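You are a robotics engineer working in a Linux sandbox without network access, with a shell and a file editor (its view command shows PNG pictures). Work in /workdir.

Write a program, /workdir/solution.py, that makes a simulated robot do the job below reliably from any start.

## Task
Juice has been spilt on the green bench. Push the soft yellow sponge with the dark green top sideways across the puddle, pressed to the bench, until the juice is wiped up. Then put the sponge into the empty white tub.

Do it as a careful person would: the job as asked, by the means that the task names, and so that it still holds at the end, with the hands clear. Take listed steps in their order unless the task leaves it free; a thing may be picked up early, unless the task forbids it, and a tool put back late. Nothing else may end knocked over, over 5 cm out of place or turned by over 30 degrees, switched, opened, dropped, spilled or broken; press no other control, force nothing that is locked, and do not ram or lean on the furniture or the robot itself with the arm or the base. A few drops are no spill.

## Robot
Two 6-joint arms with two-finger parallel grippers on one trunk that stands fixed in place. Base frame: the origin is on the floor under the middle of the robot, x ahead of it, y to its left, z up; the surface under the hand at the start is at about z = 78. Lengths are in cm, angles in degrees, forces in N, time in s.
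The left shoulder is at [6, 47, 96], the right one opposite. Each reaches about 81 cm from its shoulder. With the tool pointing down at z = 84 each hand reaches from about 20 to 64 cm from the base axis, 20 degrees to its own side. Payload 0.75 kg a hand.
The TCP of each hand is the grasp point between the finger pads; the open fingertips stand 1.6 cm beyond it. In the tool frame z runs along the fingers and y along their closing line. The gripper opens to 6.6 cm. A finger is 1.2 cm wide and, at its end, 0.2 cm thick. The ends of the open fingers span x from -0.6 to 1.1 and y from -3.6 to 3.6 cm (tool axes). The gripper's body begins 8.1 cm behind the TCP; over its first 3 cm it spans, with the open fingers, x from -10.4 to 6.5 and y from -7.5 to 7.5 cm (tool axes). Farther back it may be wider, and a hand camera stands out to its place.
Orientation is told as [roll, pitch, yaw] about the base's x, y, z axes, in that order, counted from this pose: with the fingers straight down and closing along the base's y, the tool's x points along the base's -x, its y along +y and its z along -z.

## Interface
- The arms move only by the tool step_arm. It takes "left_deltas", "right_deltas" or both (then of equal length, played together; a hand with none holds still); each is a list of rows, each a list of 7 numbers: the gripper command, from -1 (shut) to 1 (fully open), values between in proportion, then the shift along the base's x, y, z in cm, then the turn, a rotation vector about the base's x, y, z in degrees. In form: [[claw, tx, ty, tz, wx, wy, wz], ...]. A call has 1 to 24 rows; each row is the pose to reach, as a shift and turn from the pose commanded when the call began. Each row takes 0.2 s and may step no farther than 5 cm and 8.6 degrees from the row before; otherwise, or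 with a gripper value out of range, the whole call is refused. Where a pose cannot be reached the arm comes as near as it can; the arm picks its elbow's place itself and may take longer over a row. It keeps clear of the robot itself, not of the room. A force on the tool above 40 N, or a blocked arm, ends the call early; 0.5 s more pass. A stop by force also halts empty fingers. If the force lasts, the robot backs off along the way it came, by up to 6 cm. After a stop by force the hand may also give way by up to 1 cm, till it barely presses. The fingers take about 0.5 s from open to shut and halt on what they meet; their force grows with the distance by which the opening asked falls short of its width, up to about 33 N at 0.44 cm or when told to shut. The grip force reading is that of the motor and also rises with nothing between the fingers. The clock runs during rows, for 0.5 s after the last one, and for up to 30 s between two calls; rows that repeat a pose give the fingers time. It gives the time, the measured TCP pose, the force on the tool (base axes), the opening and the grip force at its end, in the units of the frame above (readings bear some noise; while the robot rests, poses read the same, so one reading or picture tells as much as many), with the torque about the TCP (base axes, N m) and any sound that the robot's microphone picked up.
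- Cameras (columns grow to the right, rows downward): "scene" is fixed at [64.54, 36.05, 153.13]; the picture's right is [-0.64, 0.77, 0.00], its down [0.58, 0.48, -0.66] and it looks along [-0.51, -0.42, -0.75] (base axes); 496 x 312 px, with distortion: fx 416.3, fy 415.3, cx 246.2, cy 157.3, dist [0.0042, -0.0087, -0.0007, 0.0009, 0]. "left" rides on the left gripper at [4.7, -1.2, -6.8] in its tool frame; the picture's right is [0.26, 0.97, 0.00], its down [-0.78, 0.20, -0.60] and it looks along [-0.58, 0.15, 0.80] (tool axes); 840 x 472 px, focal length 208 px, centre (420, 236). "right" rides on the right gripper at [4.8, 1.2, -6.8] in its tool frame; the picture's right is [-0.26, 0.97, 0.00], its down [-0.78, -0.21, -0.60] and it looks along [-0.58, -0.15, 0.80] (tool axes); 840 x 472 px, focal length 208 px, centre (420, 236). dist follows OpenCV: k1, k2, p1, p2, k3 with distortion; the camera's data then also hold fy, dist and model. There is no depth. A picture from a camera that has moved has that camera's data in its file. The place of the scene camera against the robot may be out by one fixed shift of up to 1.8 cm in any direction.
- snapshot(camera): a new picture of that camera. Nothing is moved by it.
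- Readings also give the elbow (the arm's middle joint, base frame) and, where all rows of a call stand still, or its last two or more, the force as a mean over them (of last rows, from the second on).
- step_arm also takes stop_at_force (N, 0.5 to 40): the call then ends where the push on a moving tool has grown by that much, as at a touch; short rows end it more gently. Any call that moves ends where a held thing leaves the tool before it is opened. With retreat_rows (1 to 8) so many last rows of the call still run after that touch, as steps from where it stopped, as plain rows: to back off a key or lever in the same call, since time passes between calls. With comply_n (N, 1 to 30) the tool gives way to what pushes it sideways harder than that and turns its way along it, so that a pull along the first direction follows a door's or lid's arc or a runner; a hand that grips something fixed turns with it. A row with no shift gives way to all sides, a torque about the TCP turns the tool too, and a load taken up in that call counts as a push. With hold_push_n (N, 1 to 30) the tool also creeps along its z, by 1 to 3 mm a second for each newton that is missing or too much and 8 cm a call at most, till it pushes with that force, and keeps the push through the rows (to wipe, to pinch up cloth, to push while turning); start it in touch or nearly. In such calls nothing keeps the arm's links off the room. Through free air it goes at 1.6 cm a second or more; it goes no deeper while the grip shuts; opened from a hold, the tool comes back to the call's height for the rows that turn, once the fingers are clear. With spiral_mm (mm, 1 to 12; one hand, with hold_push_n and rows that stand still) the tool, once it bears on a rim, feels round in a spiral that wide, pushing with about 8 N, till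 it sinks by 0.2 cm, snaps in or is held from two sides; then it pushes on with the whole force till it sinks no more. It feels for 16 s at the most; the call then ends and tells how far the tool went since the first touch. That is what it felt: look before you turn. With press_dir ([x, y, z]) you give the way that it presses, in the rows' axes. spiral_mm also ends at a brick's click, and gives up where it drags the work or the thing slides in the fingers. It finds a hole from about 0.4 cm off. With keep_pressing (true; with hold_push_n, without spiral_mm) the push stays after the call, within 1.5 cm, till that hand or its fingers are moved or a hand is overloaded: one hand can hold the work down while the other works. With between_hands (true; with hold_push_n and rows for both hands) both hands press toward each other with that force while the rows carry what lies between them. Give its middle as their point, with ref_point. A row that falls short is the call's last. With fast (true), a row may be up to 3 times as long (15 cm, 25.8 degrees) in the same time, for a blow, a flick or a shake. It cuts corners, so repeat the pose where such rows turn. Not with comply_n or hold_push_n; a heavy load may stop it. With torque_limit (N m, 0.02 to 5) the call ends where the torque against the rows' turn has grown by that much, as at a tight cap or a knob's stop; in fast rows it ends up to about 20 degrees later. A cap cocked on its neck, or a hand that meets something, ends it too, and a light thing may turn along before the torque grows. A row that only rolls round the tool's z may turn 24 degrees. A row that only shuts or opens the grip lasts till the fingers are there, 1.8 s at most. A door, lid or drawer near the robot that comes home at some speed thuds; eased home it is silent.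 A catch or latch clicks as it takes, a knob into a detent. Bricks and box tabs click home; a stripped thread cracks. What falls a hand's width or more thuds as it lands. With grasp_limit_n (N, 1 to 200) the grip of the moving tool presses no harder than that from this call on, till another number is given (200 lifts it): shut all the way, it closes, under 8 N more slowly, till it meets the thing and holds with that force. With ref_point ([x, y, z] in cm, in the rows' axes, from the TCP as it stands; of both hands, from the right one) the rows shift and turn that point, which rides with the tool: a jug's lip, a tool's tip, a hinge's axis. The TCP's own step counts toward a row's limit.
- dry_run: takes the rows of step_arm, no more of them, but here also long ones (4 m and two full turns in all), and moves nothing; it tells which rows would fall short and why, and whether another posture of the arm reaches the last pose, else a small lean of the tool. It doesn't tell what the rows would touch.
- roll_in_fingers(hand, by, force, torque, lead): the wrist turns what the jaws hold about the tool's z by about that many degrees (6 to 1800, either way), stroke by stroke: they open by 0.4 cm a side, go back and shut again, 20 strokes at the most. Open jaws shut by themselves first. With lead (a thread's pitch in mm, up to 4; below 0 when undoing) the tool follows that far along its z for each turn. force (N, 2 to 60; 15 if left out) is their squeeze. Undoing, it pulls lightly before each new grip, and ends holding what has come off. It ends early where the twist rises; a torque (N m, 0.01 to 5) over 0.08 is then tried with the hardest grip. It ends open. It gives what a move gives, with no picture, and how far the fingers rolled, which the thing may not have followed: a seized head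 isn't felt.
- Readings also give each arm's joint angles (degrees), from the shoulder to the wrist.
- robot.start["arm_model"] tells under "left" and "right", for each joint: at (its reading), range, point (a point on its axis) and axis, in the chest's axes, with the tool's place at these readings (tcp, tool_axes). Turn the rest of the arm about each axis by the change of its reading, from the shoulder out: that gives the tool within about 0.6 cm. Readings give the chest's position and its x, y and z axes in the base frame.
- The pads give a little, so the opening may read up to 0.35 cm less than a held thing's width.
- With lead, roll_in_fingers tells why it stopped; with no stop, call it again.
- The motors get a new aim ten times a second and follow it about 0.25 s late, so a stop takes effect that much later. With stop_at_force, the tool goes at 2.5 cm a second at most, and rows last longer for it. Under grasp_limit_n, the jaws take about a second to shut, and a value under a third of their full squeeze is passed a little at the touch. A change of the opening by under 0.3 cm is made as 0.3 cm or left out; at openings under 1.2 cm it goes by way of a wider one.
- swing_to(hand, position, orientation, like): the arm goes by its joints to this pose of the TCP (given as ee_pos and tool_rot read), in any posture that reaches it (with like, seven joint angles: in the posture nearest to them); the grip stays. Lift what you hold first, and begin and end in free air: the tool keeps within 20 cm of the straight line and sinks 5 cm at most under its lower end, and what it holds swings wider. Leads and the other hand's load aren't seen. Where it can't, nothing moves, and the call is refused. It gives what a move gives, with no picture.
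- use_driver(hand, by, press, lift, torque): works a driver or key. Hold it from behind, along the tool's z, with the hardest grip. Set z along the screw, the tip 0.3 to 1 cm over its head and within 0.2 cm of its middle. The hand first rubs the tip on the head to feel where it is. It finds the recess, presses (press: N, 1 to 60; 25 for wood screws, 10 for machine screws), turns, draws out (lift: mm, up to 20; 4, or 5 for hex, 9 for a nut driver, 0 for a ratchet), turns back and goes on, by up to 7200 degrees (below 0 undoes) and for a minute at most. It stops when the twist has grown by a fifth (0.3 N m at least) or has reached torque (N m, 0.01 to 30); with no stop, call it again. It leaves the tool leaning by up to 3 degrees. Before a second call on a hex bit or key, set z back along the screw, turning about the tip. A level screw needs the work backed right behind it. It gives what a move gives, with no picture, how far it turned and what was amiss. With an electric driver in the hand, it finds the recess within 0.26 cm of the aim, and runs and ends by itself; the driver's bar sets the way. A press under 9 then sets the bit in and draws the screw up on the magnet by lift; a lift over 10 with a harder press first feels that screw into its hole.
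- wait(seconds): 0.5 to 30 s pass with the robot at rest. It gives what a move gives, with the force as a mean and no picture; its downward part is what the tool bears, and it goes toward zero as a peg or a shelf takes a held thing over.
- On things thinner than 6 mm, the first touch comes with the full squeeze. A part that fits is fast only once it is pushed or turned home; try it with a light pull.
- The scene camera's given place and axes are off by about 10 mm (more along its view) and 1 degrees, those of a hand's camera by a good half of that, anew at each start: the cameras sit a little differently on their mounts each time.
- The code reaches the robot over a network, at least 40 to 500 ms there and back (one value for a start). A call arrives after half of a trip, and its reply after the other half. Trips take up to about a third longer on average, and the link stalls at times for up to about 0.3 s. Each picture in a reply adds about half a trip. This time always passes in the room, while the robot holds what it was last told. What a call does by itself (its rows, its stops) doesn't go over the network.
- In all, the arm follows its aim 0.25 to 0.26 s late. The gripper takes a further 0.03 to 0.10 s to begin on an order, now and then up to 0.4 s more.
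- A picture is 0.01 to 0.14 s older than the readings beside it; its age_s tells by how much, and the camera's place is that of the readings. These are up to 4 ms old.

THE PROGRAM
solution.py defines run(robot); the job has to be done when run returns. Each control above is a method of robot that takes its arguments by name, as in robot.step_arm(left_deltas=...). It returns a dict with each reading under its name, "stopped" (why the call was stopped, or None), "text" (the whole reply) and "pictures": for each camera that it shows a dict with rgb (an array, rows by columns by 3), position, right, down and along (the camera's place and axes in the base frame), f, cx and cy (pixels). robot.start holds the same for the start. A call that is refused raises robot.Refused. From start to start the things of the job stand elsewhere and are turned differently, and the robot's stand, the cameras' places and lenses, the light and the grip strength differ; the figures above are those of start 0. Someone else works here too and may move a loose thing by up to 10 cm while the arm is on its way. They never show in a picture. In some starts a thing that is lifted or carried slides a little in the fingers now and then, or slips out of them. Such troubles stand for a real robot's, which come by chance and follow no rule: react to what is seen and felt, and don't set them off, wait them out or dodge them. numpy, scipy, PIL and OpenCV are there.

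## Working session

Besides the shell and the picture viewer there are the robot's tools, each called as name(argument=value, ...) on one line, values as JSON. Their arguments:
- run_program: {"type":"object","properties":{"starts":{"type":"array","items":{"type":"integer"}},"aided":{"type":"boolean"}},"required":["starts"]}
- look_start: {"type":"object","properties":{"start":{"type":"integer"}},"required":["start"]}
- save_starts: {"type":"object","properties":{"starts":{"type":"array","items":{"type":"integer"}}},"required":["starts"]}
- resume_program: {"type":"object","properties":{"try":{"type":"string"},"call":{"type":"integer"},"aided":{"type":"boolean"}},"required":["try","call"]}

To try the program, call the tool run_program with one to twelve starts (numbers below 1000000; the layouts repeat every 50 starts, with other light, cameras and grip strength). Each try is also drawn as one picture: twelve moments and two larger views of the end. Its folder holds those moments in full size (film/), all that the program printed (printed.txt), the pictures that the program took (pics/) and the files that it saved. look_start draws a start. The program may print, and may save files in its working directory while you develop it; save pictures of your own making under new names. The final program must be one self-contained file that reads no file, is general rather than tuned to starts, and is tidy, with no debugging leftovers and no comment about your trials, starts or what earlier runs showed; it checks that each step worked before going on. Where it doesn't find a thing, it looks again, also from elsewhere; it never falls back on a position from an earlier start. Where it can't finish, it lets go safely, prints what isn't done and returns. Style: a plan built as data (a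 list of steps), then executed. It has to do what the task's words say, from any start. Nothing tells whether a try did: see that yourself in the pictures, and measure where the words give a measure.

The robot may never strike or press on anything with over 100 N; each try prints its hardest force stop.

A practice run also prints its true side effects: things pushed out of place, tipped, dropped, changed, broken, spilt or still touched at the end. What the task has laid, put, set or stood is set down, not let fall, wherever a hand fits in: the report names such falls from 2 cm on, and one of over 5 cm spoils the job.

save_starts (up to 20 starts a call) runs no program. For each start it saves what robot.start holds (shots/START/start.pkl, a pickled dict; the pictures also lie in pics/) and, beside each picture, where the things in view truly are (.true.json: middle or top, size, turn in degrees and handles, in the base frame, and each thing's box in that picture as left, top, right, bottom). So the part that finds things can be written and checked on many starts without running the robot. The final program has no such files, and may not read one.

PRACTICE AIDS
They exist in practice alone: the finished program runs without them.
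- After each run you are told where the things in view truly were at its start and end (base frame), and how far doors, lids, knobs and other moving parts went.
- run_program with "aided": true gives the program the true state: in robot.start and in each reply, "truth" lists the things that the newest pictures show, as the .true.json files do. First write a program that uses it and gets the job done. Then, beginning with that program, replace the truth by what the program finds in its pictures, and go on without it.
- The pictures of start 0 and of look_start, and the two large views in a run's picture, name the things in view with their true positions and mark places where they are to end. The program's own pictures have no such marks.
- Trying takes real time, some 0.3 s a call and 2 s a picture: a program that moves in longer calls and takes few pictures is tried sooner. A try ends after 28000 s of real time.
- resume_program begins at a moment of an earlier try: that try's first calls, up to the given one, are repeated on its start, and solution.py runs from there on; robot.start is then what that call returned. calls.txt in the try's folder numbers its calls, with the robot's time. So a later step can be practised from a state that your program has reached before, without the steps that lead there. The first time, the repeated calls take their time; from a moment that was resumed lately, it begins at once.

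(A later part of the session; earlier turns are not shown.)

```bash
cd /workdir && ls && wc -l src/*.py && cat src/b_move.py
```

```text
dev
pics
runs
shots
solution.py
src
start0
  345 src/a_see.py
  213 src/b_move.py
  580 src/c_job.py
 1138 total
# ---------------------------------------------------------------- moving

JOINTS = [0, 1, 3, 4, 5, 6]     # the readings' third joint is fixed
SLACK = np.array([0.15, 0.8, 0.45, 0.3, 0.3, 0.2])   # how far friction keeps each joint behind its aim
WRIST_LENGTH = 20.0
WRIST_REACH = 58.0              # from the shoulder, with the elbow still bent
CAMERA_PLACE = np.array([4.8, 0.0, -6.8])
LEANS = np.arange(0.0, 39.0, 2.0)
LOOK_Z = BENCH_Z + 20
TRAVEL_Z = BENCH_Z + 12         # the open fingers pass over the things on the bench
MOST_ROWS = 20
PRESS = dict(hold_push_n=5.0, press_dir=[0, 0, -1])
FIRST_DOUBT, LATER_DOUBT = np.array([4.0, 4.0, 0.6]), np.array([1.5, 1.5, 0.3])   # of a hand's tilt and height


class Hand:
    """One arm. It is sent to true poses; what it has learnt about its own errors is taken off."""

    def __init__(self, robot, side, readings):
        self.robot, self.side, self.readings = robot, side, readings
        model, chest = robot.start["arm_model"][side], np.array(robot.start["chest position"])
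        self.model_angles = np.array(model["at"])[JOINTS]
        self.model_points = np.array(model["point"])[JOINTS] + chest
        self.model_axes = np.array(model["axis"])[JOINTS]
        self.model_tool = np.array(model["tcp"]) + chest, np.array(model["tool_axes"]).T
        self.shoulder = self.model_points[1]
        self.opening = FULL_OPENING
        self.drag = np.zeros(6)                 # the side, -1 to 1, on which each joint's slack is taken up
        self.mount, self.mount_shifts = np.zeros(3), []
        self.tilt, self.rise, self.doubt = np.zeros(2), 0.0, FIRST_DOUBT
        self.view(robot.start["pictures"][side])

    def read(self, name):
        return self.readings[f"{self.side}_{name}"]

    def read_tool(self):
        axes = Rotation.from_euler("xyz", self.read("tool_rot"), degrees=True).as_matrix() @ TOOL_DOWN
        return np.array(self.read("ee_pos")), axes

    def azimuth(self, point):
        return bearing(point[:2] - self.shoulder[:2])

    def error(self, point, tilt=None):
        """The turn from the read to the true tool. It goes round with the arm."""
        tilt, azimuth = self.tilt if tilt is None else tilt, self.azimuth(point)
        return turn(np.r_[tilt[0] * heading(azimuth) + tilt[1] * heading(azimuth + 90), 0])

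    @property
    def pose(self):
        tcp, axes = self.read_tool()
        yaw, roll, pitch = Rotation.from_matrix(self.error(tcp) @ axes @ TOOL_DOWN).as_euler("ZXY", degrees=True)
        return make_pose(tcp, tcp[2] + self.rise, self.azimuth(tcp) + wrap(yaw - self.azimuth(tcp)), -pitch, roll)

    @property
    def holds(self):
        return self.opening < FULL_OPENING and self.read("gripper_force") > 1.0

    def reaches(self, pose, spare=0.0):
        lean, roll = heading(pose[4]), heading(pose[5])
        fingers = np.r_[lean[1] * heading(pose[3]) + lean[0] * roll[1] * heading(pose[3] + 90), -lean[0] * roll[0]]
        wrist = pose[:3] - WRIST_LENGTH * fingers
        return np.linalg.norm(wrist - self.shoulder) < WRIST_REACH - spare

    def pose_along(self, xy, z, yaw, leans=LEANS, spare=0.0):
        """The most upright pose within reach that heads outward along the line of this yaw, or None."""
        yaw = self.azimuth(xy) + wrap(yaw - self.azimuth(xy), 180)
        poses = (make_pose(xy, z, yaw, lean) for lean in leans)
        return next((pose for pose in poses if self.reaches(pose, spare)), None)

    def pose_to_see(self, xy, z=LOOK_Z):
        """A pose from which this bench point shows clear of the fingers, or None."""
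        yaw = self.azimuth(xy)
        for lean in LEANS:
            camera = tool_axes(make_pose(xy, z, yaw, lean)) @ CAMERA_PLACE
            ahead = (z + camera[2] - BENCH_Z) * np.tan(np.radians(lean + 8))
            pose = make_pose(xy - camera[:2] - ahead * heading(yaw), z, yaw, lean)
            if self.reaches(pose):
                return pose
        return None

    def view(self, picture=None):
        view = View(picture or self.robot.snapshot(camera=self.side)["pictures"][self.side], self)
        if self.opening == FULL_OPENING and view.tcp[2] > BENCH_Z + 6 and len(self.mount_shifts) < 7:
            shift = view.mount_shift()
            if shift is not None:
                self.mount_shifts.append(shift)
                self.mount = np.median(self.mount_shifts, 0)
        return view

    def learn(self, sighting):
        """Take over the tilt and height errors from a thing whose outline was well seen."""
        change = np.r_[sighting.tilt - self.tilt, sighting.rise - self.rise]
        if (np.abs(change) < 2 * self.doubt).all():
            self.tilt, self.rise, self.doubt = sighting.tilt, sighting.rise, LATER_DOUBT
        else:
            self.doubt = FIRST_DOUBT

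    def kinematics(self, angles):
        """The tool's place and axes at these joint angles, and its Jacobian per degree."""
        axes, origin, joints = np.eye(3), np.zeros(3), []
        for point, axis, change in zip(self.model_points, self.model_axes, angles - self.model_angles):
            joints.append((axes @ point + origin, axes @ axis))
            turned = axes @ turn(axis * change)
            axes, origin = turned, origin + (axes - turned) @ point
        tcp = axes @ self.model_tool[0] + origin
        points, directions = map(np.array, zip(*joints))
        return tcp, axes @ self.model_tool[1], np.c_[np.radians(np.cross(directions, tcp - points)), directions].T

    def joints_for(self, tcp, axes, angles):
        weight = np.array([1, 1, 1, 0.35, 0.35, 0.35])
        for _ in range(4):
            at, at_axes, jacobian = self.kinematics(angles)
            weighted, miss = weight[:, None] * jacobian, weight * np.r_[tcp - at, turn_between(at_axes, axes)]
            angles = angles + np.linalg.solve(weighted.T @ weighted + 1e-3 * np.eye(6), weighted.T @ miss)
        return angles, jacobian

    def aims(self, poses, in_air):
        """What to command for the poses. In free air, each aim leads the joints by their slack."""
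        angles, aims = np.array(self.read("joint angles"))[JOINTS], []
        for pose in poses:
            tcp, axes = pose[:3] - [0, 0, self.rise], self.error(pose).T @ tool_axes(pose)
            reached, jacobian = self.joints_for(tcp, axes, angles)
            if aims and in_air:
                self.drag += (np.sign(reached - angles) - self.drag) * np.minimum(1, np.abs(reached - angles) / 0.3)
            angles, lead = reached, jacobian @ (SLACK * self.drag)
            aim = tcp + lead[:3], turn(lead[3:]) @ axes
            if aims:
                shift, swing = aim[0] - aims[-1][0], turn_between(aims[-1][1], aim[1])
                if np.linalg.norm(shift) > 4.9 or np.linalg.norm(swing) > 8.5:
                    aims.append((aim[0] - shift / 2, turn(-swing / 2) @ aim[1]))
            aims.append(aim)
        return aims

    def follow(self, waypoints, step=3.0, **options):
        """Go through the poses, by rows of at most this step."""
        for _ in range(5):
            poses = [self.pose]
            for goal in waypoints:
                change = goal - poses[-1]
                rows = max(np.linalg.norm(change[:3]) / step, np.linalg.norm(change[3:]) / min(7, 4 * step))
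                poses += list(np.linspace(poses[-1], goal, max(1, int(np.ceil(rows))) + 1)[1:])
            aims = self.aims(poses, in_air=not options)
            batches = (aims[first:first + 1 + MOST_ROWS] for first in range(0, len(aims) - 1, MOST_ROWS))
            if all(self.send([np.r_[tcp - start[0], turn_between(start[1], axes)] for tcp, axes in rest], **options)
                   for start, *rest in batches):
                return
            if not self.holds:
                raise Trouble(f"the sponge slipped out of the {self.side} hand")
            passed = np.linalg.norm((np.array(poses) - self.pose) * [1, 1, 1, 0.2, 0.2, 0.2], axis=1).argmin()
            waypoints = poses[passed + 1:] or poses[-1:]
        raise Trouble(f"the sponge keeps sliding in the {self.side} hand")

    def go(self, pose, tolerance=1.5, step=3.0, via=()):
        self.follow([*via, pose], step)
        for _ in range(2):
            if np.linalg.norm(self.pose[:3] - pose[:3]) > tolerance:
                self.follow([pose], step)
        if np.linalg.norm(self.pose[:3] - pose[:3]) > tolerance + 1.5:
            raise Trouble(f"the {self.side} hand did not get where it was sent")

    def glide(self, pose):
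        """Go slowly and in short legs, each of which makes up for what the one before has strayed."""
        start = self.pose
        for share in (0.15, 0.35, 0.65, 1.0):
            self.follow([start + share * (pose - start)], step=0.6)

    def scrub(self, waypoints):
        """Go through the poses pressed to the bench. Friction holds the soft arm back, so at the end
        the command runs on by what is missing, and then comes back to where the hand is."""
        self.follow(waypoints, step=1.0, **PRESS)
        missing = waypoints[-1][:2] - self.pose[:2]
        missing *= 4.0 / max(4.0, np.linalg.norm(missing))
        self.send([np.r_[share * missing, np.zeros(4)] for share in (0.3, 0.6, 0.9, 0.9, 0.9, 0.45, 0)], **PRESS)

    def above(self, pose, z):
        """The pose at this height, drawn toward the shoulder as far as the reach demands."""
        pose = at_height(pose, z)
        while not self.reaches(pose, -1.0):
            pose[:2] -= 0.5 * heading(self.azimuth(pose))
        return pose

    def lift(self, z, step=2.0):
        self.go(self.above(self.pose, z), step=step)

    def travel(self, pose, tolerance=1.5):
        """Go to a pose over the things on the bench."""
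        here = self.pose
        far = np.linalg.norm(pose[:2] - here[:2]) > 3 or abs(pose[3] - here[3]) > 20
        self.go(pose, tolerance, via=[self.above(end, TRAVEL_Z) for end in (here, pose) if far and end[2] < TRAVEL_Z])

    def set_opening(self, opening):
        """On the soft sponge, the opening sets the squeeze."""
        openings = np.linspace(self.opening, opening, 4)[1:]
        self.opening = opening
        for _ in range(3):
            if self.send([np.zeros(6)] * len(openings), openings):
                return
            openings = [opening] * 2

    def send(self, moves, openings=None, **options):
        """Run the rows. False if they ended because the sponge gave in the fingers, which it may do without leaving."""
        openings = [self.opening] * len(moves) if openings is None else openings
        rows = [[float(2 * opening / FULL_OPENING - 1), *map(float, move)] for opening, move in zip(openings, moves)]
        try:
            reply = self.robot.step_arm(**{f"{self.side}_deltas": rows}, **options)
        except self.robot.Refused as refusal:
            raise Trouble(f"a move was refused ({refusal})") from refusal
        self.readings.update(reply)
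        if reply["stopped"]:
            self.drag[:] = 0
            if "held thing" not in reply["stopped"]:
                raise Trouble(f"a move was stopped ({reply['stopped']})")
        return not reply["stopped"]
```

```bash
cd /workdir && cat src/c_job.py
```

```text
# ---------------------------------------------------------------- the bench

# In tool axes: the flanks of the open fingers, the near edge of the gripper's body, and the camera.
HAND_OUTLINE = np.array([[0, side * (4.0 + 0.42 * back), FINGER_TIP - back] for side in (-1, 1) for back in range(10)]
                        + [[6.5, across, -8.1] for across in (-7.5, -4, 4, 7.5)] + [[6.5, 0, -5.5]])


def convex_cover(points):
    """The cells of GRID within the convex hull of bench points."""
    cells = np.int32(np.round((points - GRID[0, 0]) / CELL))[:, ::-1]
    return cv2.fillConvexPoly(np.zeros(GRID.shape[:2], np.uint8), cv2.convexHull(cells), 1) > 0


def signed_distances(taken):
    return CELL * (distance_transform_edt(~taken) - distance_transform_edt(taken))


class BenchMap:
    """Which parts of the bench have been seen to be free."""

    def __init__(self):
        self.bare, self.spill, self.tub = np.zeros((3, *GRID.shape[:2]), bool)
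        self.distances = self.clearances = np.zeros(self.bare.shape)
        self.blur = np.full(self.bare.shape, np.inf)    # how far a tilt of the camera displaces each cell, per radian

    def add_view(self, view):
        """Each cell is judged by the latest view that saw it nearly as well as any did."""
        camera, _ = view.camera()
        height, aside = camera[2] - BENCH_Z, np.linalg.norm(GRID - camera[:2], axis=-1)
        blur = height + aside ** 2 / height
        bare = view.from_above(view.bench) > 0.5
        veiled = grow(view.robot | view.green | view.yellow, 4)
        taken = without_specks(view.from_above(~view.bench & ~veiled) > 0.5)
        judged = (aside < min(24, 1.4 * height)) & (bare | taken) & (blur < 1.2 * self.blur)
        self.bare[judged] = bare[judged]
        self.blur[judged] = np.minimum(self.blur, blur)[judged]
        self.measure()

    def add_thing(self, shape, seen):
        """The sponge stands on free bench. The tub is drawn in, since its walls mirror the bench's colour."""
        distance = shape.distance(GRID, seen.xy, seen.yaw)
        if shape is SPONGE:
            self.bare |= distance < 1.5
        else:
            self.tub = distance < 0.5
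        self.measure()

    def add_spill(self, outline):
        self.spill |= grow(convex_cover(outline), 3)
        self.measure()

    def measure(self):
        """The sponge must keep to the bench; the hand may also stand out over its near edge."""
        taken = without_specks(~without_specks(self.bare | self.spill))
        extent = convex_cover(GRID[~taken]) if not taken.all() else ~taken
        off_edge = (extent.cumsum(0) < 3) & extent.any(0)
        self.distances = signed_distances(taken | self.tub)
        self.clearances = signed_distances(taken & ~off_edge | self.tub)

    def room(self, points):
        """How far the points are from the bench's edge and from anything on it."""
        return cell_values(self.distances, points)

    def room_for_sponge(self, points, yaw, flanks=()):
        """The same for the sponge, and places that far to its sides, with the TCP at the points."""
        outline = [(along, across) for along in (-4.3, -2, 2, 4.3) for across in (-3, 0, 3)]
        outline += [(0, flank) for flank in flanks]
        return self.room(np.asarray(points)[..., None, :] + np.array(outline) @ frame(yaw)).min(-1)

    def room_for_hand(self, pose):
        """How far the low parts of the open hand are from anything on the bench."""
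        points = pose[:3] + HAND_OUTLINE @ tool_axes(pose).T
        return cell_values(self.clearances, points[points[:, 2] < BENCH_Z + TUB.top + 0.8, :2]).min(initial=9.0)

    def free_stretch(self, line, yaw, opening):
        """The ends of the part of a line of points on which the held sponge meets nothing."""
        room = self.room_for_sponge(line, yaw, np.array([-1, 1]) * (opening / 2 + 2.7))
        best = np.argmax(np.minimum(room, 1.0) - 0.01 * np.linalg.norm(line - line.mean(0), axis=1))
        stops = np.r_[-1, np.flatnonzero(room < min(1.0, room[best] - 0.5)), len(line)]
        return line[[stops[stops < best].max() + 1, stops[stops > best].min() - 1]]

    def detour(self, start, goal):
        """The point by way of which a low carry keeps farthest from other things."""
        ways = (start + goal) / 2 + np.mgrid[-10:11:2, -10:11:2].reshape(2, -1).T
        paths = np.concatenate([np.linspace(start, ways, 12), np.linspace(ways, goal, 12)])
        steps = np.linalg.norm(np.diff(paths, axis=0), axis=-1)
        return ways[(steps * (1 + (7.5 - self.room(paths[1:])).clip(0) ** 2)).sum(0).argmin()]


# ---------------------------------------------------------------- the job

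HOVER_Z = BENCH_Z + SPONGE.top + FINGER_TIP + 2.2
GRIP_DEPTH = 2.1                # of the fingertips under the sponge's top
GRIP_OPENING = 3.8
GRIP_LEANS = LEANS[LEANS < 27]
EASY_LEAN = 16.0                # the most that a grasp leans unless the reach to the sponge demands it
GRIP_SETBACK = 0.9              # from the sponge's middle toward the end by which the fingers leave it
# One finger's way in: its gap to the sponge's side, its depth, and the roll that keeps the other finger high.
ENTRY = [(0.8, -1.2, 20), (0.8, 0.3, 18), (0.5, 0.9, 16), (-0.1, 0.9, 14), (-0.4, 0.9, 10), (-1.0, 0.9, 0)]
SLIDE_OFF = 5.5                 # how far the open fingers slide along the sponge to be past its end
SLIDE_STAGES = [(SLIDE_OFF, 0.0), (SLIDE_OFF + 1.8, 0.3), (0.0, 0.0)]   # the last brings back what was dragged along
CARRY_LIFT, TUB_LIFT = 3.0, TUB.top + 2.0
TIPS_IN_TUB = 2.7               # the height at which the open fingers keep clear of the tub's rim
TUB_VANTAGES = [(-2, 0), (-9, -3), (-2, -6), (-2, 6), (-9, 5), (3, 0)]    # along and across the tub, to see it from
RUN_OUT = 3.8                   # of a stroke beyond the juice
DROPS = 0.1                     # cm² of orange that count as wiped up; a drop's rim and glint do not show orange


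def finger_beside(hover, side, gap, depth, roll):
    """The pose that has one fingertip this far beside and under the top edge of the sponge below the hover pose."""
    beside = shifted(hover, -GRIP_SETBACK, side * (FULL_OPENING / 2 + gap))
    return tip_pose(beside[:2], SPONGE.top - depth, hover[3], hover[4], -side * roll, side)


class Job:
    def __init__(self, robot):
        self.robot = robot
        readings = dict(robot.start)
        self.hands = {side: Hand(robot, side, readings) for side in ("left", "right")}
        self.roles = dict(self.hands)
        self.middle = np.array([self.hands["left"].shoulder[0] + 30, 0.0])
        self.bench = BenchMap()
        self.seen = {}          # the latest sighting of each shape
        self.site = None        # where the puddle lay
        self.juice = None       # outline points of the juice as last seen
        self.held_at = None     # the hand's pose when it took the sponge off the bench
        self.stowed = False     # whether the sponge was last seen in the tub

    def sponge_is_out(self):
        return not self.stowed

    # looking

    def look(self, hand):
        """The map is drawn by the wiping hand alone, so that it shares that hand's errors."""
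        view = hand.view()
        if hand.side == "right":
            self.bench.add_view(view)
        return view

    def sight(self, hand, shape):
        view = self.look(hand)
        seen = view.find(shape)
        print("DBG sight", shape.name, seen)
        if seen and seen.whole and np.linalg.norm(seen.xy - view.tcp[:2]) < 8:
            hand.learn(seen)
        return seen

    def note(self, shape, seen):
        self.seen[shape] = seen
        self.bench.add_thing(shape, seen)

    def guesses(self, hand, spot, last=None):
        """Places to look at: the last known one, what each camera suggests, then all within reach."""
        if last:
            yield last.xy
        for camera in (hand.side, "scene", *(side for side in self.hands if side != hand.side)):
            found = spot(View(self.robot.snapshot(camera=camera)["pictures"][camera], self.hands.get(camera)))
            if found:
                yield found.xy
        for radius, azimuth in ((42, 45), (56, 55), (56, 35), (40, 20), (64, 48)):
            yield hand.shoulder[:2] + radius * heading(-np.sign(hand.shoulder[1]) * azimuth)

    def search(self, hand, name, guesses, spot):
        """Look at each guess from above, and follow up what shows there until it is right under the camera."""
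        for guess in guesses:
            for _ in range(3):
                pose = hand.pose_to_see(guess)
                if pose is None:
                    break
                hand.travel(pose)
                found = spot()
                if not found:
                    break
                if np.linalg.norm(found.xy - guess) < 3 and found.whole:
                    return found
                guess = found.xy
        raise Trouble(f"the {name} was not found")

    def locate(self, hand, shape):
        guesses = self.guesses(hand, lambda view: view.find(shape), self.seen.get(shape))
        self.note(shape, self.search(hand, shape.name, guesses, lambda: self.sight(hand, shape)))

    def find_sponge(self, hand):
        self.locate(hand, SPONGE)

    def find_tub(self, hand):
        self.locate(hand, TUB)

    def watch_tub(self):
        """See from where the hands are whether the tub has been moved."""
        for hand in self.hands.values():
            seen = hand.view().find(TUB)
            print("DBG watch", hand.side, seen)
            if seen and seen.whole:
                if not seen.agrees(self.seen[TUB], 2.3, 8):
                    self.note(TUB, seen)
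                return

    def look_into_tub(self, hand):
        self.find_tub(hand)
        tub, view = self.seen[TUB], hand.view()
        distance = TUB.distance(GRID, tub.xy, tub.yaw)
        inside = view.area(view.green | view.yellow, TUB.top, distance < -1.0)
        on_rim = view.area(view.green | view.yellow, TUB.top, np.abs(distance + 0.5) < 0.3)
        print("DBG in tub", inside, on_rim)
        self.stowed = inside > 18 and on_rim < 2

    def check_stowed(self, hand):
        self.look_into_tub(hand)
        if not self.stowed:
            raise Trouble("the sponge does not lie in the tub")

    def survey_middle(self, hand):
        for pose in (make_pose(self.middle - [3, 7], LOOK_Z, 0), hand.pose_to_see(self.middle)):
            hand.travel(pose)
            self.look(hand)

    def find_juice(self, hand):
        puddle = self.search(hand, "puddle", self.guesses(hand, View.puddle), lambda: self.look(hand).puddle())
        self.site, self.juice = puddle.xy, puddle.outline
        self.bench.add_spill(puddle.outline)
        print("DBG puddle", puddle.xy, puddle.area)

    def check_dry(self, hand):
        hand.travel(hand.pose_to_see(self.site))
        sponge, view = self.seen[SPONGE], hand.view()
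        print("DBG hidden", view.area(view.black | view.green, 0.0, np.linalg.norm(GRID - self.site, axis=-1) < 4))
        if view.area(view.black | view.green, 0.0, np.linalg.norm(GRID - self.site, axis=-1) < 4) > 10:
            raise Trouble("the place of the puddle is hidden")
        patches = [patch for patch in view.juice()
                   if np.linalg.norm(patch.xy - self.site) < 12 and self.bench.room([patch.xy])[0] > -0.5
                   and SPONGE.distance(patch.xy, sponge.xy, sponge.yaw) > 2]
        print("DBG left", [(patch.xy.round(1), round(patch.area, 2)) for patch in patches])
        if sum(patch.area for patch in patches) > DROPS:
            self.juice = np.concatenate([patch.outline for patch in patches])
            self.bench.add_spill(self.juice)
            raise Trouble("some juice is left")

    # taking and leaving the sponge

    def check_held(self, hand):
        if not hand.holds:
            raise Trouble(f"the sponge is not in the {hand.side} hand")

    def hover_over_sponge(self, hand, leans):
        """Come close over the sponge and follow it until it lies still."""
        for _ in range(7):
            before, rise = self.seen[SPONGE], hand.rise
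            poses = (hand.pose_along(before.xy, HOVER_Z, before.yaw, leans, spare) for spare in (2.5, 0.0))
            pose = next((pose for pose in poses if pose is not None), None)
            if pose is None:
                raise OutOfReach(f"the sponge is too far for the {hand.side} hand")
            hand.travel(pose, 0.7)
            seen = self.sight(hand, SPONGE)
            if not seen:
                break
            self.note(SPONGE, seen)
            if seen.whole and seen.agrees(before, 0.5, 4) and abs(seen.rise - rise) < 0.3:
                return make_pose(seen.xy, HOVER_Z, pose[3] + wrap(seen.yaw - pose[3], 180), pose[4])
        raise Trouble("the sponge did not stay under the hand")

    def room_to_enter(self, hover, side):
        stages = ENTRY[1], (ENTRY[-1][0], GRIP_DEPTH, 0)
        return min(self.bench.room_for_hand(finger_beside(hover, side, *stage)) for stage in stages)

    def take_to_wipe(self, hand):
        """Take the sponge with the lean that the reach to the juice demands, so that it will lie flat there."""
        lean = self.lean_to_reach(hand, self.juice, hand.azimuth(self.juice.mean(0)))
        self.take_sponge(hand, GRIP_LEANS[GRIP_LEANS >= min(lean - 6, EASY_LEAN)])

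    def take_sponge(self, hand, leans=GRIP_LEANS):
        """The sponge only just fits the jaws: one finger goes down beside it and nudges it under the other."""
        hover = self.hover_over_sponge(hand, leans)

        def merit(side):
            pose = finger_beside(hover, side, *ENTRY[0])
            stretch = side * np.sin(np.radians(hand.azimuth(pose) - pose[3]))
            return min(1.5, self.room_to_enter(hover, side)) + 9 * hand.reaches(pose) - 0.5 * stretch

        side = max((-1, 1), key=merit)
        stages = [finger_beside(hover, side, *stage) for stage in ENTRY]
        self.held_at = finger_beside(hover, side, ENTRY[-1][0], GRIP_DEPTH, 0)
        hand.go(stages[0], 0.6)
        for stage in stages[1:]:
            hand.follow([stage], step=0.4)
        if self.misses_sponge(hand):
            raise Trouble("the fingers did not get round the sponge")
        hand.go(self.held_at, 0.4, step=0.5)
        self.held_at = hand.pose
        print("DBG held_at", self.held_at, hand.tilt, hand.rise)
        hand.set_opening(GRIP_OPENING)
        self.check_held(hand)
        hand.lift(self.held_at[2] + CARRY_LIFT)
        self.check_held(hand)

    def misses_sponge(self, hand):
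        """Whether the sponge is seen to be tipped, or not to lie midway between the open fingers."""
        here = hand.pose
        seen = hand.view().outline(self.seen[SPONGE].shape, (shifted(here, GRIP_SETBACK)[:2], here[3]))
        print("DBG entry", seen and (frame(here[3]) @ (seen.xy - here[:2]), seen.coverage, seen.rise - hand.rise, wrap(seen.yaw - here[3], 180)))
        return bool(seen) and (abs(seen.rise - hand.rise) > 0.75
                               or abs((seen.xy - here[:2]) @ heading(here[3] + 90)) > 0.65)

    def is_past_sponge(self, hand):
        view, here = hand.view(), hand.pose
        between = (np.abs((GRID - here[:2]) @ frame(here[3]).T) < [0.75, 2.0]).all(-1)
        print("DBG between", view.area(view.green, SPONGE.top, between))
        return view.area(view.green, SPONGE.top, between) < 1.5

    def square_to_sponge(self, hand):
        """A sponge that lies askew jams between the open fingers. They turn to it while the bench holds it."""
        z = hand.pose[2]
        for _ in range(4):
            here, seen = hand.pose, hand.view().find(SPONGE)
            skew = wrap(seen.yaw - here[3], 180) if seen else 0.0
            print("DBG skew", skew)
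            if not 7 < abs(skew) < 40:
                return
            hand.follow([make_pose(here[:2], z - 0.7, here[3] + skew, *here[4:])], step=0.6)

    def slide_off(self, hand, z):
        """The sponge clings to fingers that rise beside it, so they leave it lengthwise. True if they are seen to."""
        start = hand.pose
        for back, raised in SLIDE_STAGES:
            hand.glide(at_height(shifted(start, -back), z + raised))
            if self.is_past_sponge(hand):
                return True
        return False

    def feel_for_sponge(self, hand):
        """Lift the open fingers and shut them. They stay shut if the sponge has come along."""
        if hand.opening < FULL_OPENING:
            hand.set_opening(FULL_OPENING)
        if hand.pose[2] < HOVER_Z - 0.5:
            hand.lift(HOVER_Z, step=0.8)
        hand.set_opening(GRIP_OPENING)
        if not hand.holds:
            hand.set_opening(FULL_OPENING)

    def let_go(self, hand, on_bench=False):
        hand.set_opening(FULL_OPENING)
        z = hand.pose[2]
        if on_bench:
            self.square_to_sponge(hand)
        if z > HOVER_Z - 1.5 or not self.slide_off(hand, z):
            self.feel_for_sponge(hand)
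        if hand.holds:
            raise Trouble(f"the sponge clings to the {hand.side} hand")
        hand.lift(max(z, HOVER_Z + 1), step=0.8)

    def carry_low(self, hand, pose):
        """Take the sponge over a pose on the bench, by a way on which it could not fall far."""
        here, tub = hand.pose, self.seen[TUB]
        at_tub = TUB.distance(here[:2], tub.xy, tub.yaw) < 0 or here[2] > self.held_at[2] + TUB.top
        start, goal = (hand.above(end, self.held_at[2] + (TUB_LIFT if at_tub else CARRY_LIFT)) for end in (here, pose))
        way = (start + goal) / 2
        way[:2] = self.bench.detour(start[:2], goal[:2])
        hand.go(goal, 1.0, step=2.0, via=[start, hand.above(way, way[2])])
        self.check_held(hand)

    def set_down(self, hand, pose):
        self.carry_low(hand, pose)
        hand.go(at_height(pose, self.held_at[2] + 0.1), 0.6, step=0.8)
        self.note(SPONGE, Sighting(SPONGE, shifted(pose, GRIP_SETBACK)[:2], pose[3], 0.0, hand.tilt, hand.rise))
        self.let_go(hand, on_bench=True)

    def relay_merit(self, mine, theirs):
        """How good a place is for one hand to leave the sponge at and another to take it from."""
        leaving = min(self.bench.room_for_hand(shifted(mine, -back)) for back in (0, SLIDE_OFF))
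        entering = max(self.room_to_enter(theirs, side) for side in (-1, 1))
        lying = self.bench.room_for_sponge(theirs[:2], theirs[3]) + 0.5
        hiding = max(0, 12 - np.linalg.norm(theirs[:2] - self.site)) if self.site is not None else 0
        crowding = sum(max(0, 2.5 - room) ** 2 for room in (leaving, entering, lying))
        return -0.4 * crowding - (theirs[4] / 14) ** 2 - 0.1 * (mine[4] - self.held_at[4]) - 0.3 * hiding

    def hand_over(self, hand, taker):
        """Set the sponge down beside the puddle's place, where the taker can get it upright and with room to spare."""
        spots = GRID[::3, ::3].reshape(-1, 2)
        spots = spots[(self.bench.room(spots) > 3) & (np.linalg.norm(spots - self.middle, axis=1) < 20)]
        options = []
        for yaw in range(0, 180, 15):
            for xy in spots[self.bench.room_for_sponge(spots, yaw) > 0]:
                mine = hand.pose_along(xy, self.held_at[2], yaw, self.held_at[4] + LEANS[:5:2], spare=2.0)
                theirs = None if mine is None else taker.pose_along(xy, HOVER_Z, yaw, GRIP_LEANS[::2], spare=2.5)
                if theirs is not None:
                    mine = shifted(mine, -GRIP_SETBACK)
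                    twist = abs(mine[3] - hand.azimuth(xy)) + abs(theirs[3] - taker.azimuth(xy))
                    options.append((self.relay_merit(mine, theirs) - 0.003 * twist, mine, theirs))
        if not options:
            raise Trouble("there is no free place that both hands reach")
        print("DBG relay", max(options, key=lambda option: option[0]))
        self.set_down(hand, max(options, key=lambda option: option[0])[1])

    # wiping

    @staticmethod
    def lean_to_reach(hand, points, yaw, least=0.0):
        """The smallest lean with which the hand gets the sponge to all these bench points."""
        farthest = points[np.linalg.norm(points - hand.shoulder[:2], axis=1).argmax()]
        pose = hand.pose_along(farthest, BENCH_Z + SPONGE.top - GRIP_DEPTH + FINGER_TIP, yaw, LEANS[LEANS >= least])
        return LEANS[-1] if pose is None else pose[4]

    def lanes(self, hand, yaw):
        """Lines of points across the juice, each with its lean: through the middle, then from far to near."""
        spread = self.juice @ frame(yaw).T
        low, high = spread.min(0), spread.max(0)
        reach = max(1.0, (high[0] - low[0]) / 2 - 1.8)
        across = np.arange(low[1] - RUN_OUT, high[1] + RUN_OUT, CELL)
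        least = self.held_at[4] - 1
        for offset in (0.0, *np.linspace(reach, -reach, 1 + int(np.ceil(reach / 2.5)))):
            lane = np.c_[np.full(len(across), (low[0] + high[0]) / 2 + offset - GRIP_SETBACK), across] @ frame(yaw)
            tipped = self.lean_to_reach(hand, lane, yaw, least) - self.held_at[4]
            lane += 0.1 * tipped * heading(yaw)         # a sponge that is tipped up bears on its near part
            yield lane, self.lean_to_reach(hand, lane, yaw, least)

    def wipe(self, hand):
        """Press the sponge on the bench beside the juice and push it across, to and fro."""
        yaw, z = hand.azimuth(self.juice.mean(0)), self.held_at[2]
        lanes = list(self.lanes(hand, yaw))
        lane, lean = lanes[0]
        self.watch_tub()
        ends = self.bench.free_stretch(lane, yaw, hand.opening)
        run_up = np.linalg.norm(ends - lane.mean(0), axis=1)
        start = make_pose(ends[int(run_up[1] > run_up[0] + 1)], z, yaw, lean)
        self.carry_low(hand, start)
        self.look(hand)
        hand.go(start, 1.0, step=0.8)
        hand.send([np.zeros(6)] * 6, **PRESS)
        for lane, lean in lanes:
            self.watch_tub()
            here, ends = hand.pose, self.bench.free_stretch(lane, yaw, hand.opening)
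            ends = sorted(ends, key=lambda end: np.linalg.norm(end - here[:2]))
            print("DBG stroke", np.array(ends).ravel(), yaw, lean)
            hand.scrub([make_pose(end, here[2], yaw, lean) for end in ends])
            self.check_held(hand)
        hand.lift(z + CARRY_LIFT)

    # putting away

    def share_out(self):
        """The right hand takes the sponge to the tub if it easily can, otherwise the left one."""
        self.watch_tub()
        tub = self.seen[TUB]
        easy = self.hands["right"].pose_along(tub.xy, TRAVEL_Z, tub.yaw, LEANS[:4], spare=2.5) is not None
        stowing, idle = ("right", "left") if easy else ("left", "right")
        self.roles.update(stowing=self.hands[stowing], idle=self.hands[idle])

    def over_tub(self, hand):
        """The pose in which the fingers are to open in the tub."""
        tub = self.seen[TUB]
        pose = hand.pose_along(tub.xy, TRAVEL_Z, tub.yaw, LEANS[LEANS > self.held_at[4] - 5])
        if pose is None:
            raise Trouble(f"the tub is too far for the {hand.side} hand")
        return tip_pose(tub.xy, TIPS_IN_TUB, pose[3], pose[4])

    def put_in_tub(self, hand):
        """Hold the sponge over the tub until that is seen to stand still, then lower it in."""
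        clear = self.held_at[2] + TUB_LIFT
        hand.lift(clear)
        vantage = 0
        for _ in range(12):
            along, across = TUB_VANTAGES[vantage % len(TUB_VANTAGES)]
            pose = self.over_tub(hand)
            pose = shifted(pose, along - 0.12 * pose[4], across * np.sign(hand.shoulder[1]))
            hand.go(hand.above(pose, clear), 1.0, step=2.0)
            self.check_held(hand)
            before, view = self.seen[TUB], hand.view()
            seen = view.outline(TUB) or view.outline(TUB, (before.xy, before.yaw))
            print("DBG tub", vantage, seen and (seen.xy, seen.yaw, seen.coverage))
            if not seen:
                vantage += 1
                continue
            self.note(TUB, seen)
            if seen.agrees(before, 0.8, 6):
                break
            if not seen.agrees(before, 3, 20):
                vantage = 0
        else:
            raise Trouble("the tub was not seen to stand still")
        pose = self.over_tub(hand)
        hand.go(at_height(pose, clear - 0.5), 0.5, step=1.0)
        hand.go(pose, 0.4, step=0.8)
        self.note(SPONGE, Sighting(SPONGE, pose[:2], pose[3], 0.0, hand.tilt, hand.rise))
        self.let_go(hand)

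    def park(self, hand):
        """Wait to the side, abreast of the tub, so that the fingers do not hide it."""
        x = np.clip(self.seen[TUB].xy[0] - 1, 30, 42) if TUB in self.seen else self.middle[0]
        hand.travel(make_pose([x, 0.66 * hand.shoulder[1]], LOOK_Z + 4, 0), 2.5)

    def put_back(self, hand):
        """Set down what the hand holds, or what clings to its open fingers."""
        if not hand.holds:
            self.feel_for_sponge(hand)
        if hand.holds:
            self.set_down(hand, self.held_at)

    def free_hands(self):
        """Leave both hands open, empty and clear of the bench."""
        for hand in self.hands.values():
            for release in (self.put_back, self.put_back, self.put_back, self.let_go):
                try:
                    release(hand)
                    break
                except Trouble as trouble:
                    print(f"While freeing the {hand.side} hand, {trouble}.")


# ---------------------------------------------------------------- the plan

@dataclass(frozen=True)
class Step:
    name: str
    action: object
    hands: tuple                # sides or roles
    again_from: str = None      # the step to go back to if this one fails, if not itself
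    needed: object = None       # a test of whether there is anything to do


RETAKE, RESTOW = "find the sponge", "choose the hand for the tub"
PLAN = [
    Step("gauge the right hand on the sponge", Job.find_sponge, ("right",)),
    Step("clear the right hand", Job.park, ("right",)),
    Step("find the tub", Job.find_tub, ("left",)),
    Step("clear the left hand", Job.park, ("left",)),
    Step("look for free bench", Job.survey_middle, ("right",)),
    Step("find the juice", Job.find_juice, ("right",)),
    Step(RETAKE, Job.find_sponge, ("right",)),
    Step("take the sponge", Job.take_to_wipe, ("right",), RETAKE),
    Step("wipe the juice up", Job.wipe, ("right",), RETAKE),
    Step("see which hand is to take over", Job.share_out, (), RETAKE),
    Step("set the sponge down", Job.hand_over, ("right", "stowing"), RETAKE),
    Step("check that the bench is dry", Job.check_dry, ("right",), RETAKE),
    Step(RESTOW, Job.share_out, ()),
    Step("clear the other hand", Job.park, ("idle",), RESTOW),
    Step("look into the tub", Job.look_into_tub, ("stowing",), RESTOW),
    Step("find the sponge again", Job.find_sponge, ("stowing",), RESTOW, Job.sponge_is_out),
    Step("take the sponge up", Job.take_sponge, ("stowing",), RESTOW, Job.sponge_is_out),
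    Step("put the sponge into the tub", Job.put_in_tub, ("stowing",), RESTOW, Job.sponge_is_out),
    Step("check that the sponge is in the tub", Job.check_stowed, ("stowing",), RESTOW),
    Step("withdraw", Job.park, ("stowing",)),
]
SETBACKS = 10


def fetch_plan(side, again_from):
    """The other hand brings the sponge within reach of the hand on this side."""
    other = "left" if side == "right" else "right"
    return [
        Step("make way", Job.park, (side,), again_from),
        Step("find the sponge with the other hand", Job.find_sponge, (other,), again_from),
        Step("take the sponge with the other hand", Job.take_sponge, (other,), again_from),
        Step("bring the sponge within reach", Job.hand_over, (other, side), again_from),
        Step("make way again", Job.park, (other,), again_from),
    ]


def run(robot):
    job, steps, setbacks = Job(robot), list(PLAN), 0
    while steps:
        step = steps[0]
        hands = [job.roles[role] for role in step.hands]
        try:
            if not step.needed or step.needed(job):
                print("DBG step", step.name)
                step.action(job, *hands)
            steps.pop(0)
        except Trouble as trouble:
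            print(f"Could not {step.name}: {trouble}.")
            job.free_hands()
            setbacks += 1
            if setbacks > SETBACKS:
                print("Giving up. Not done: " + "; ".join(each.name for each in steps) + ".")
                return
            again_from = step.again_from or step.name
            steps = PLAN[[each.name for each in PLAN].index(again_from):]
            if isinstance(trouble, OutOfReach):
                steps = fetch_plan(hands[0].side, again_from) + steps
    print("The juice is wiped up and the sponge is in the tub.")
```

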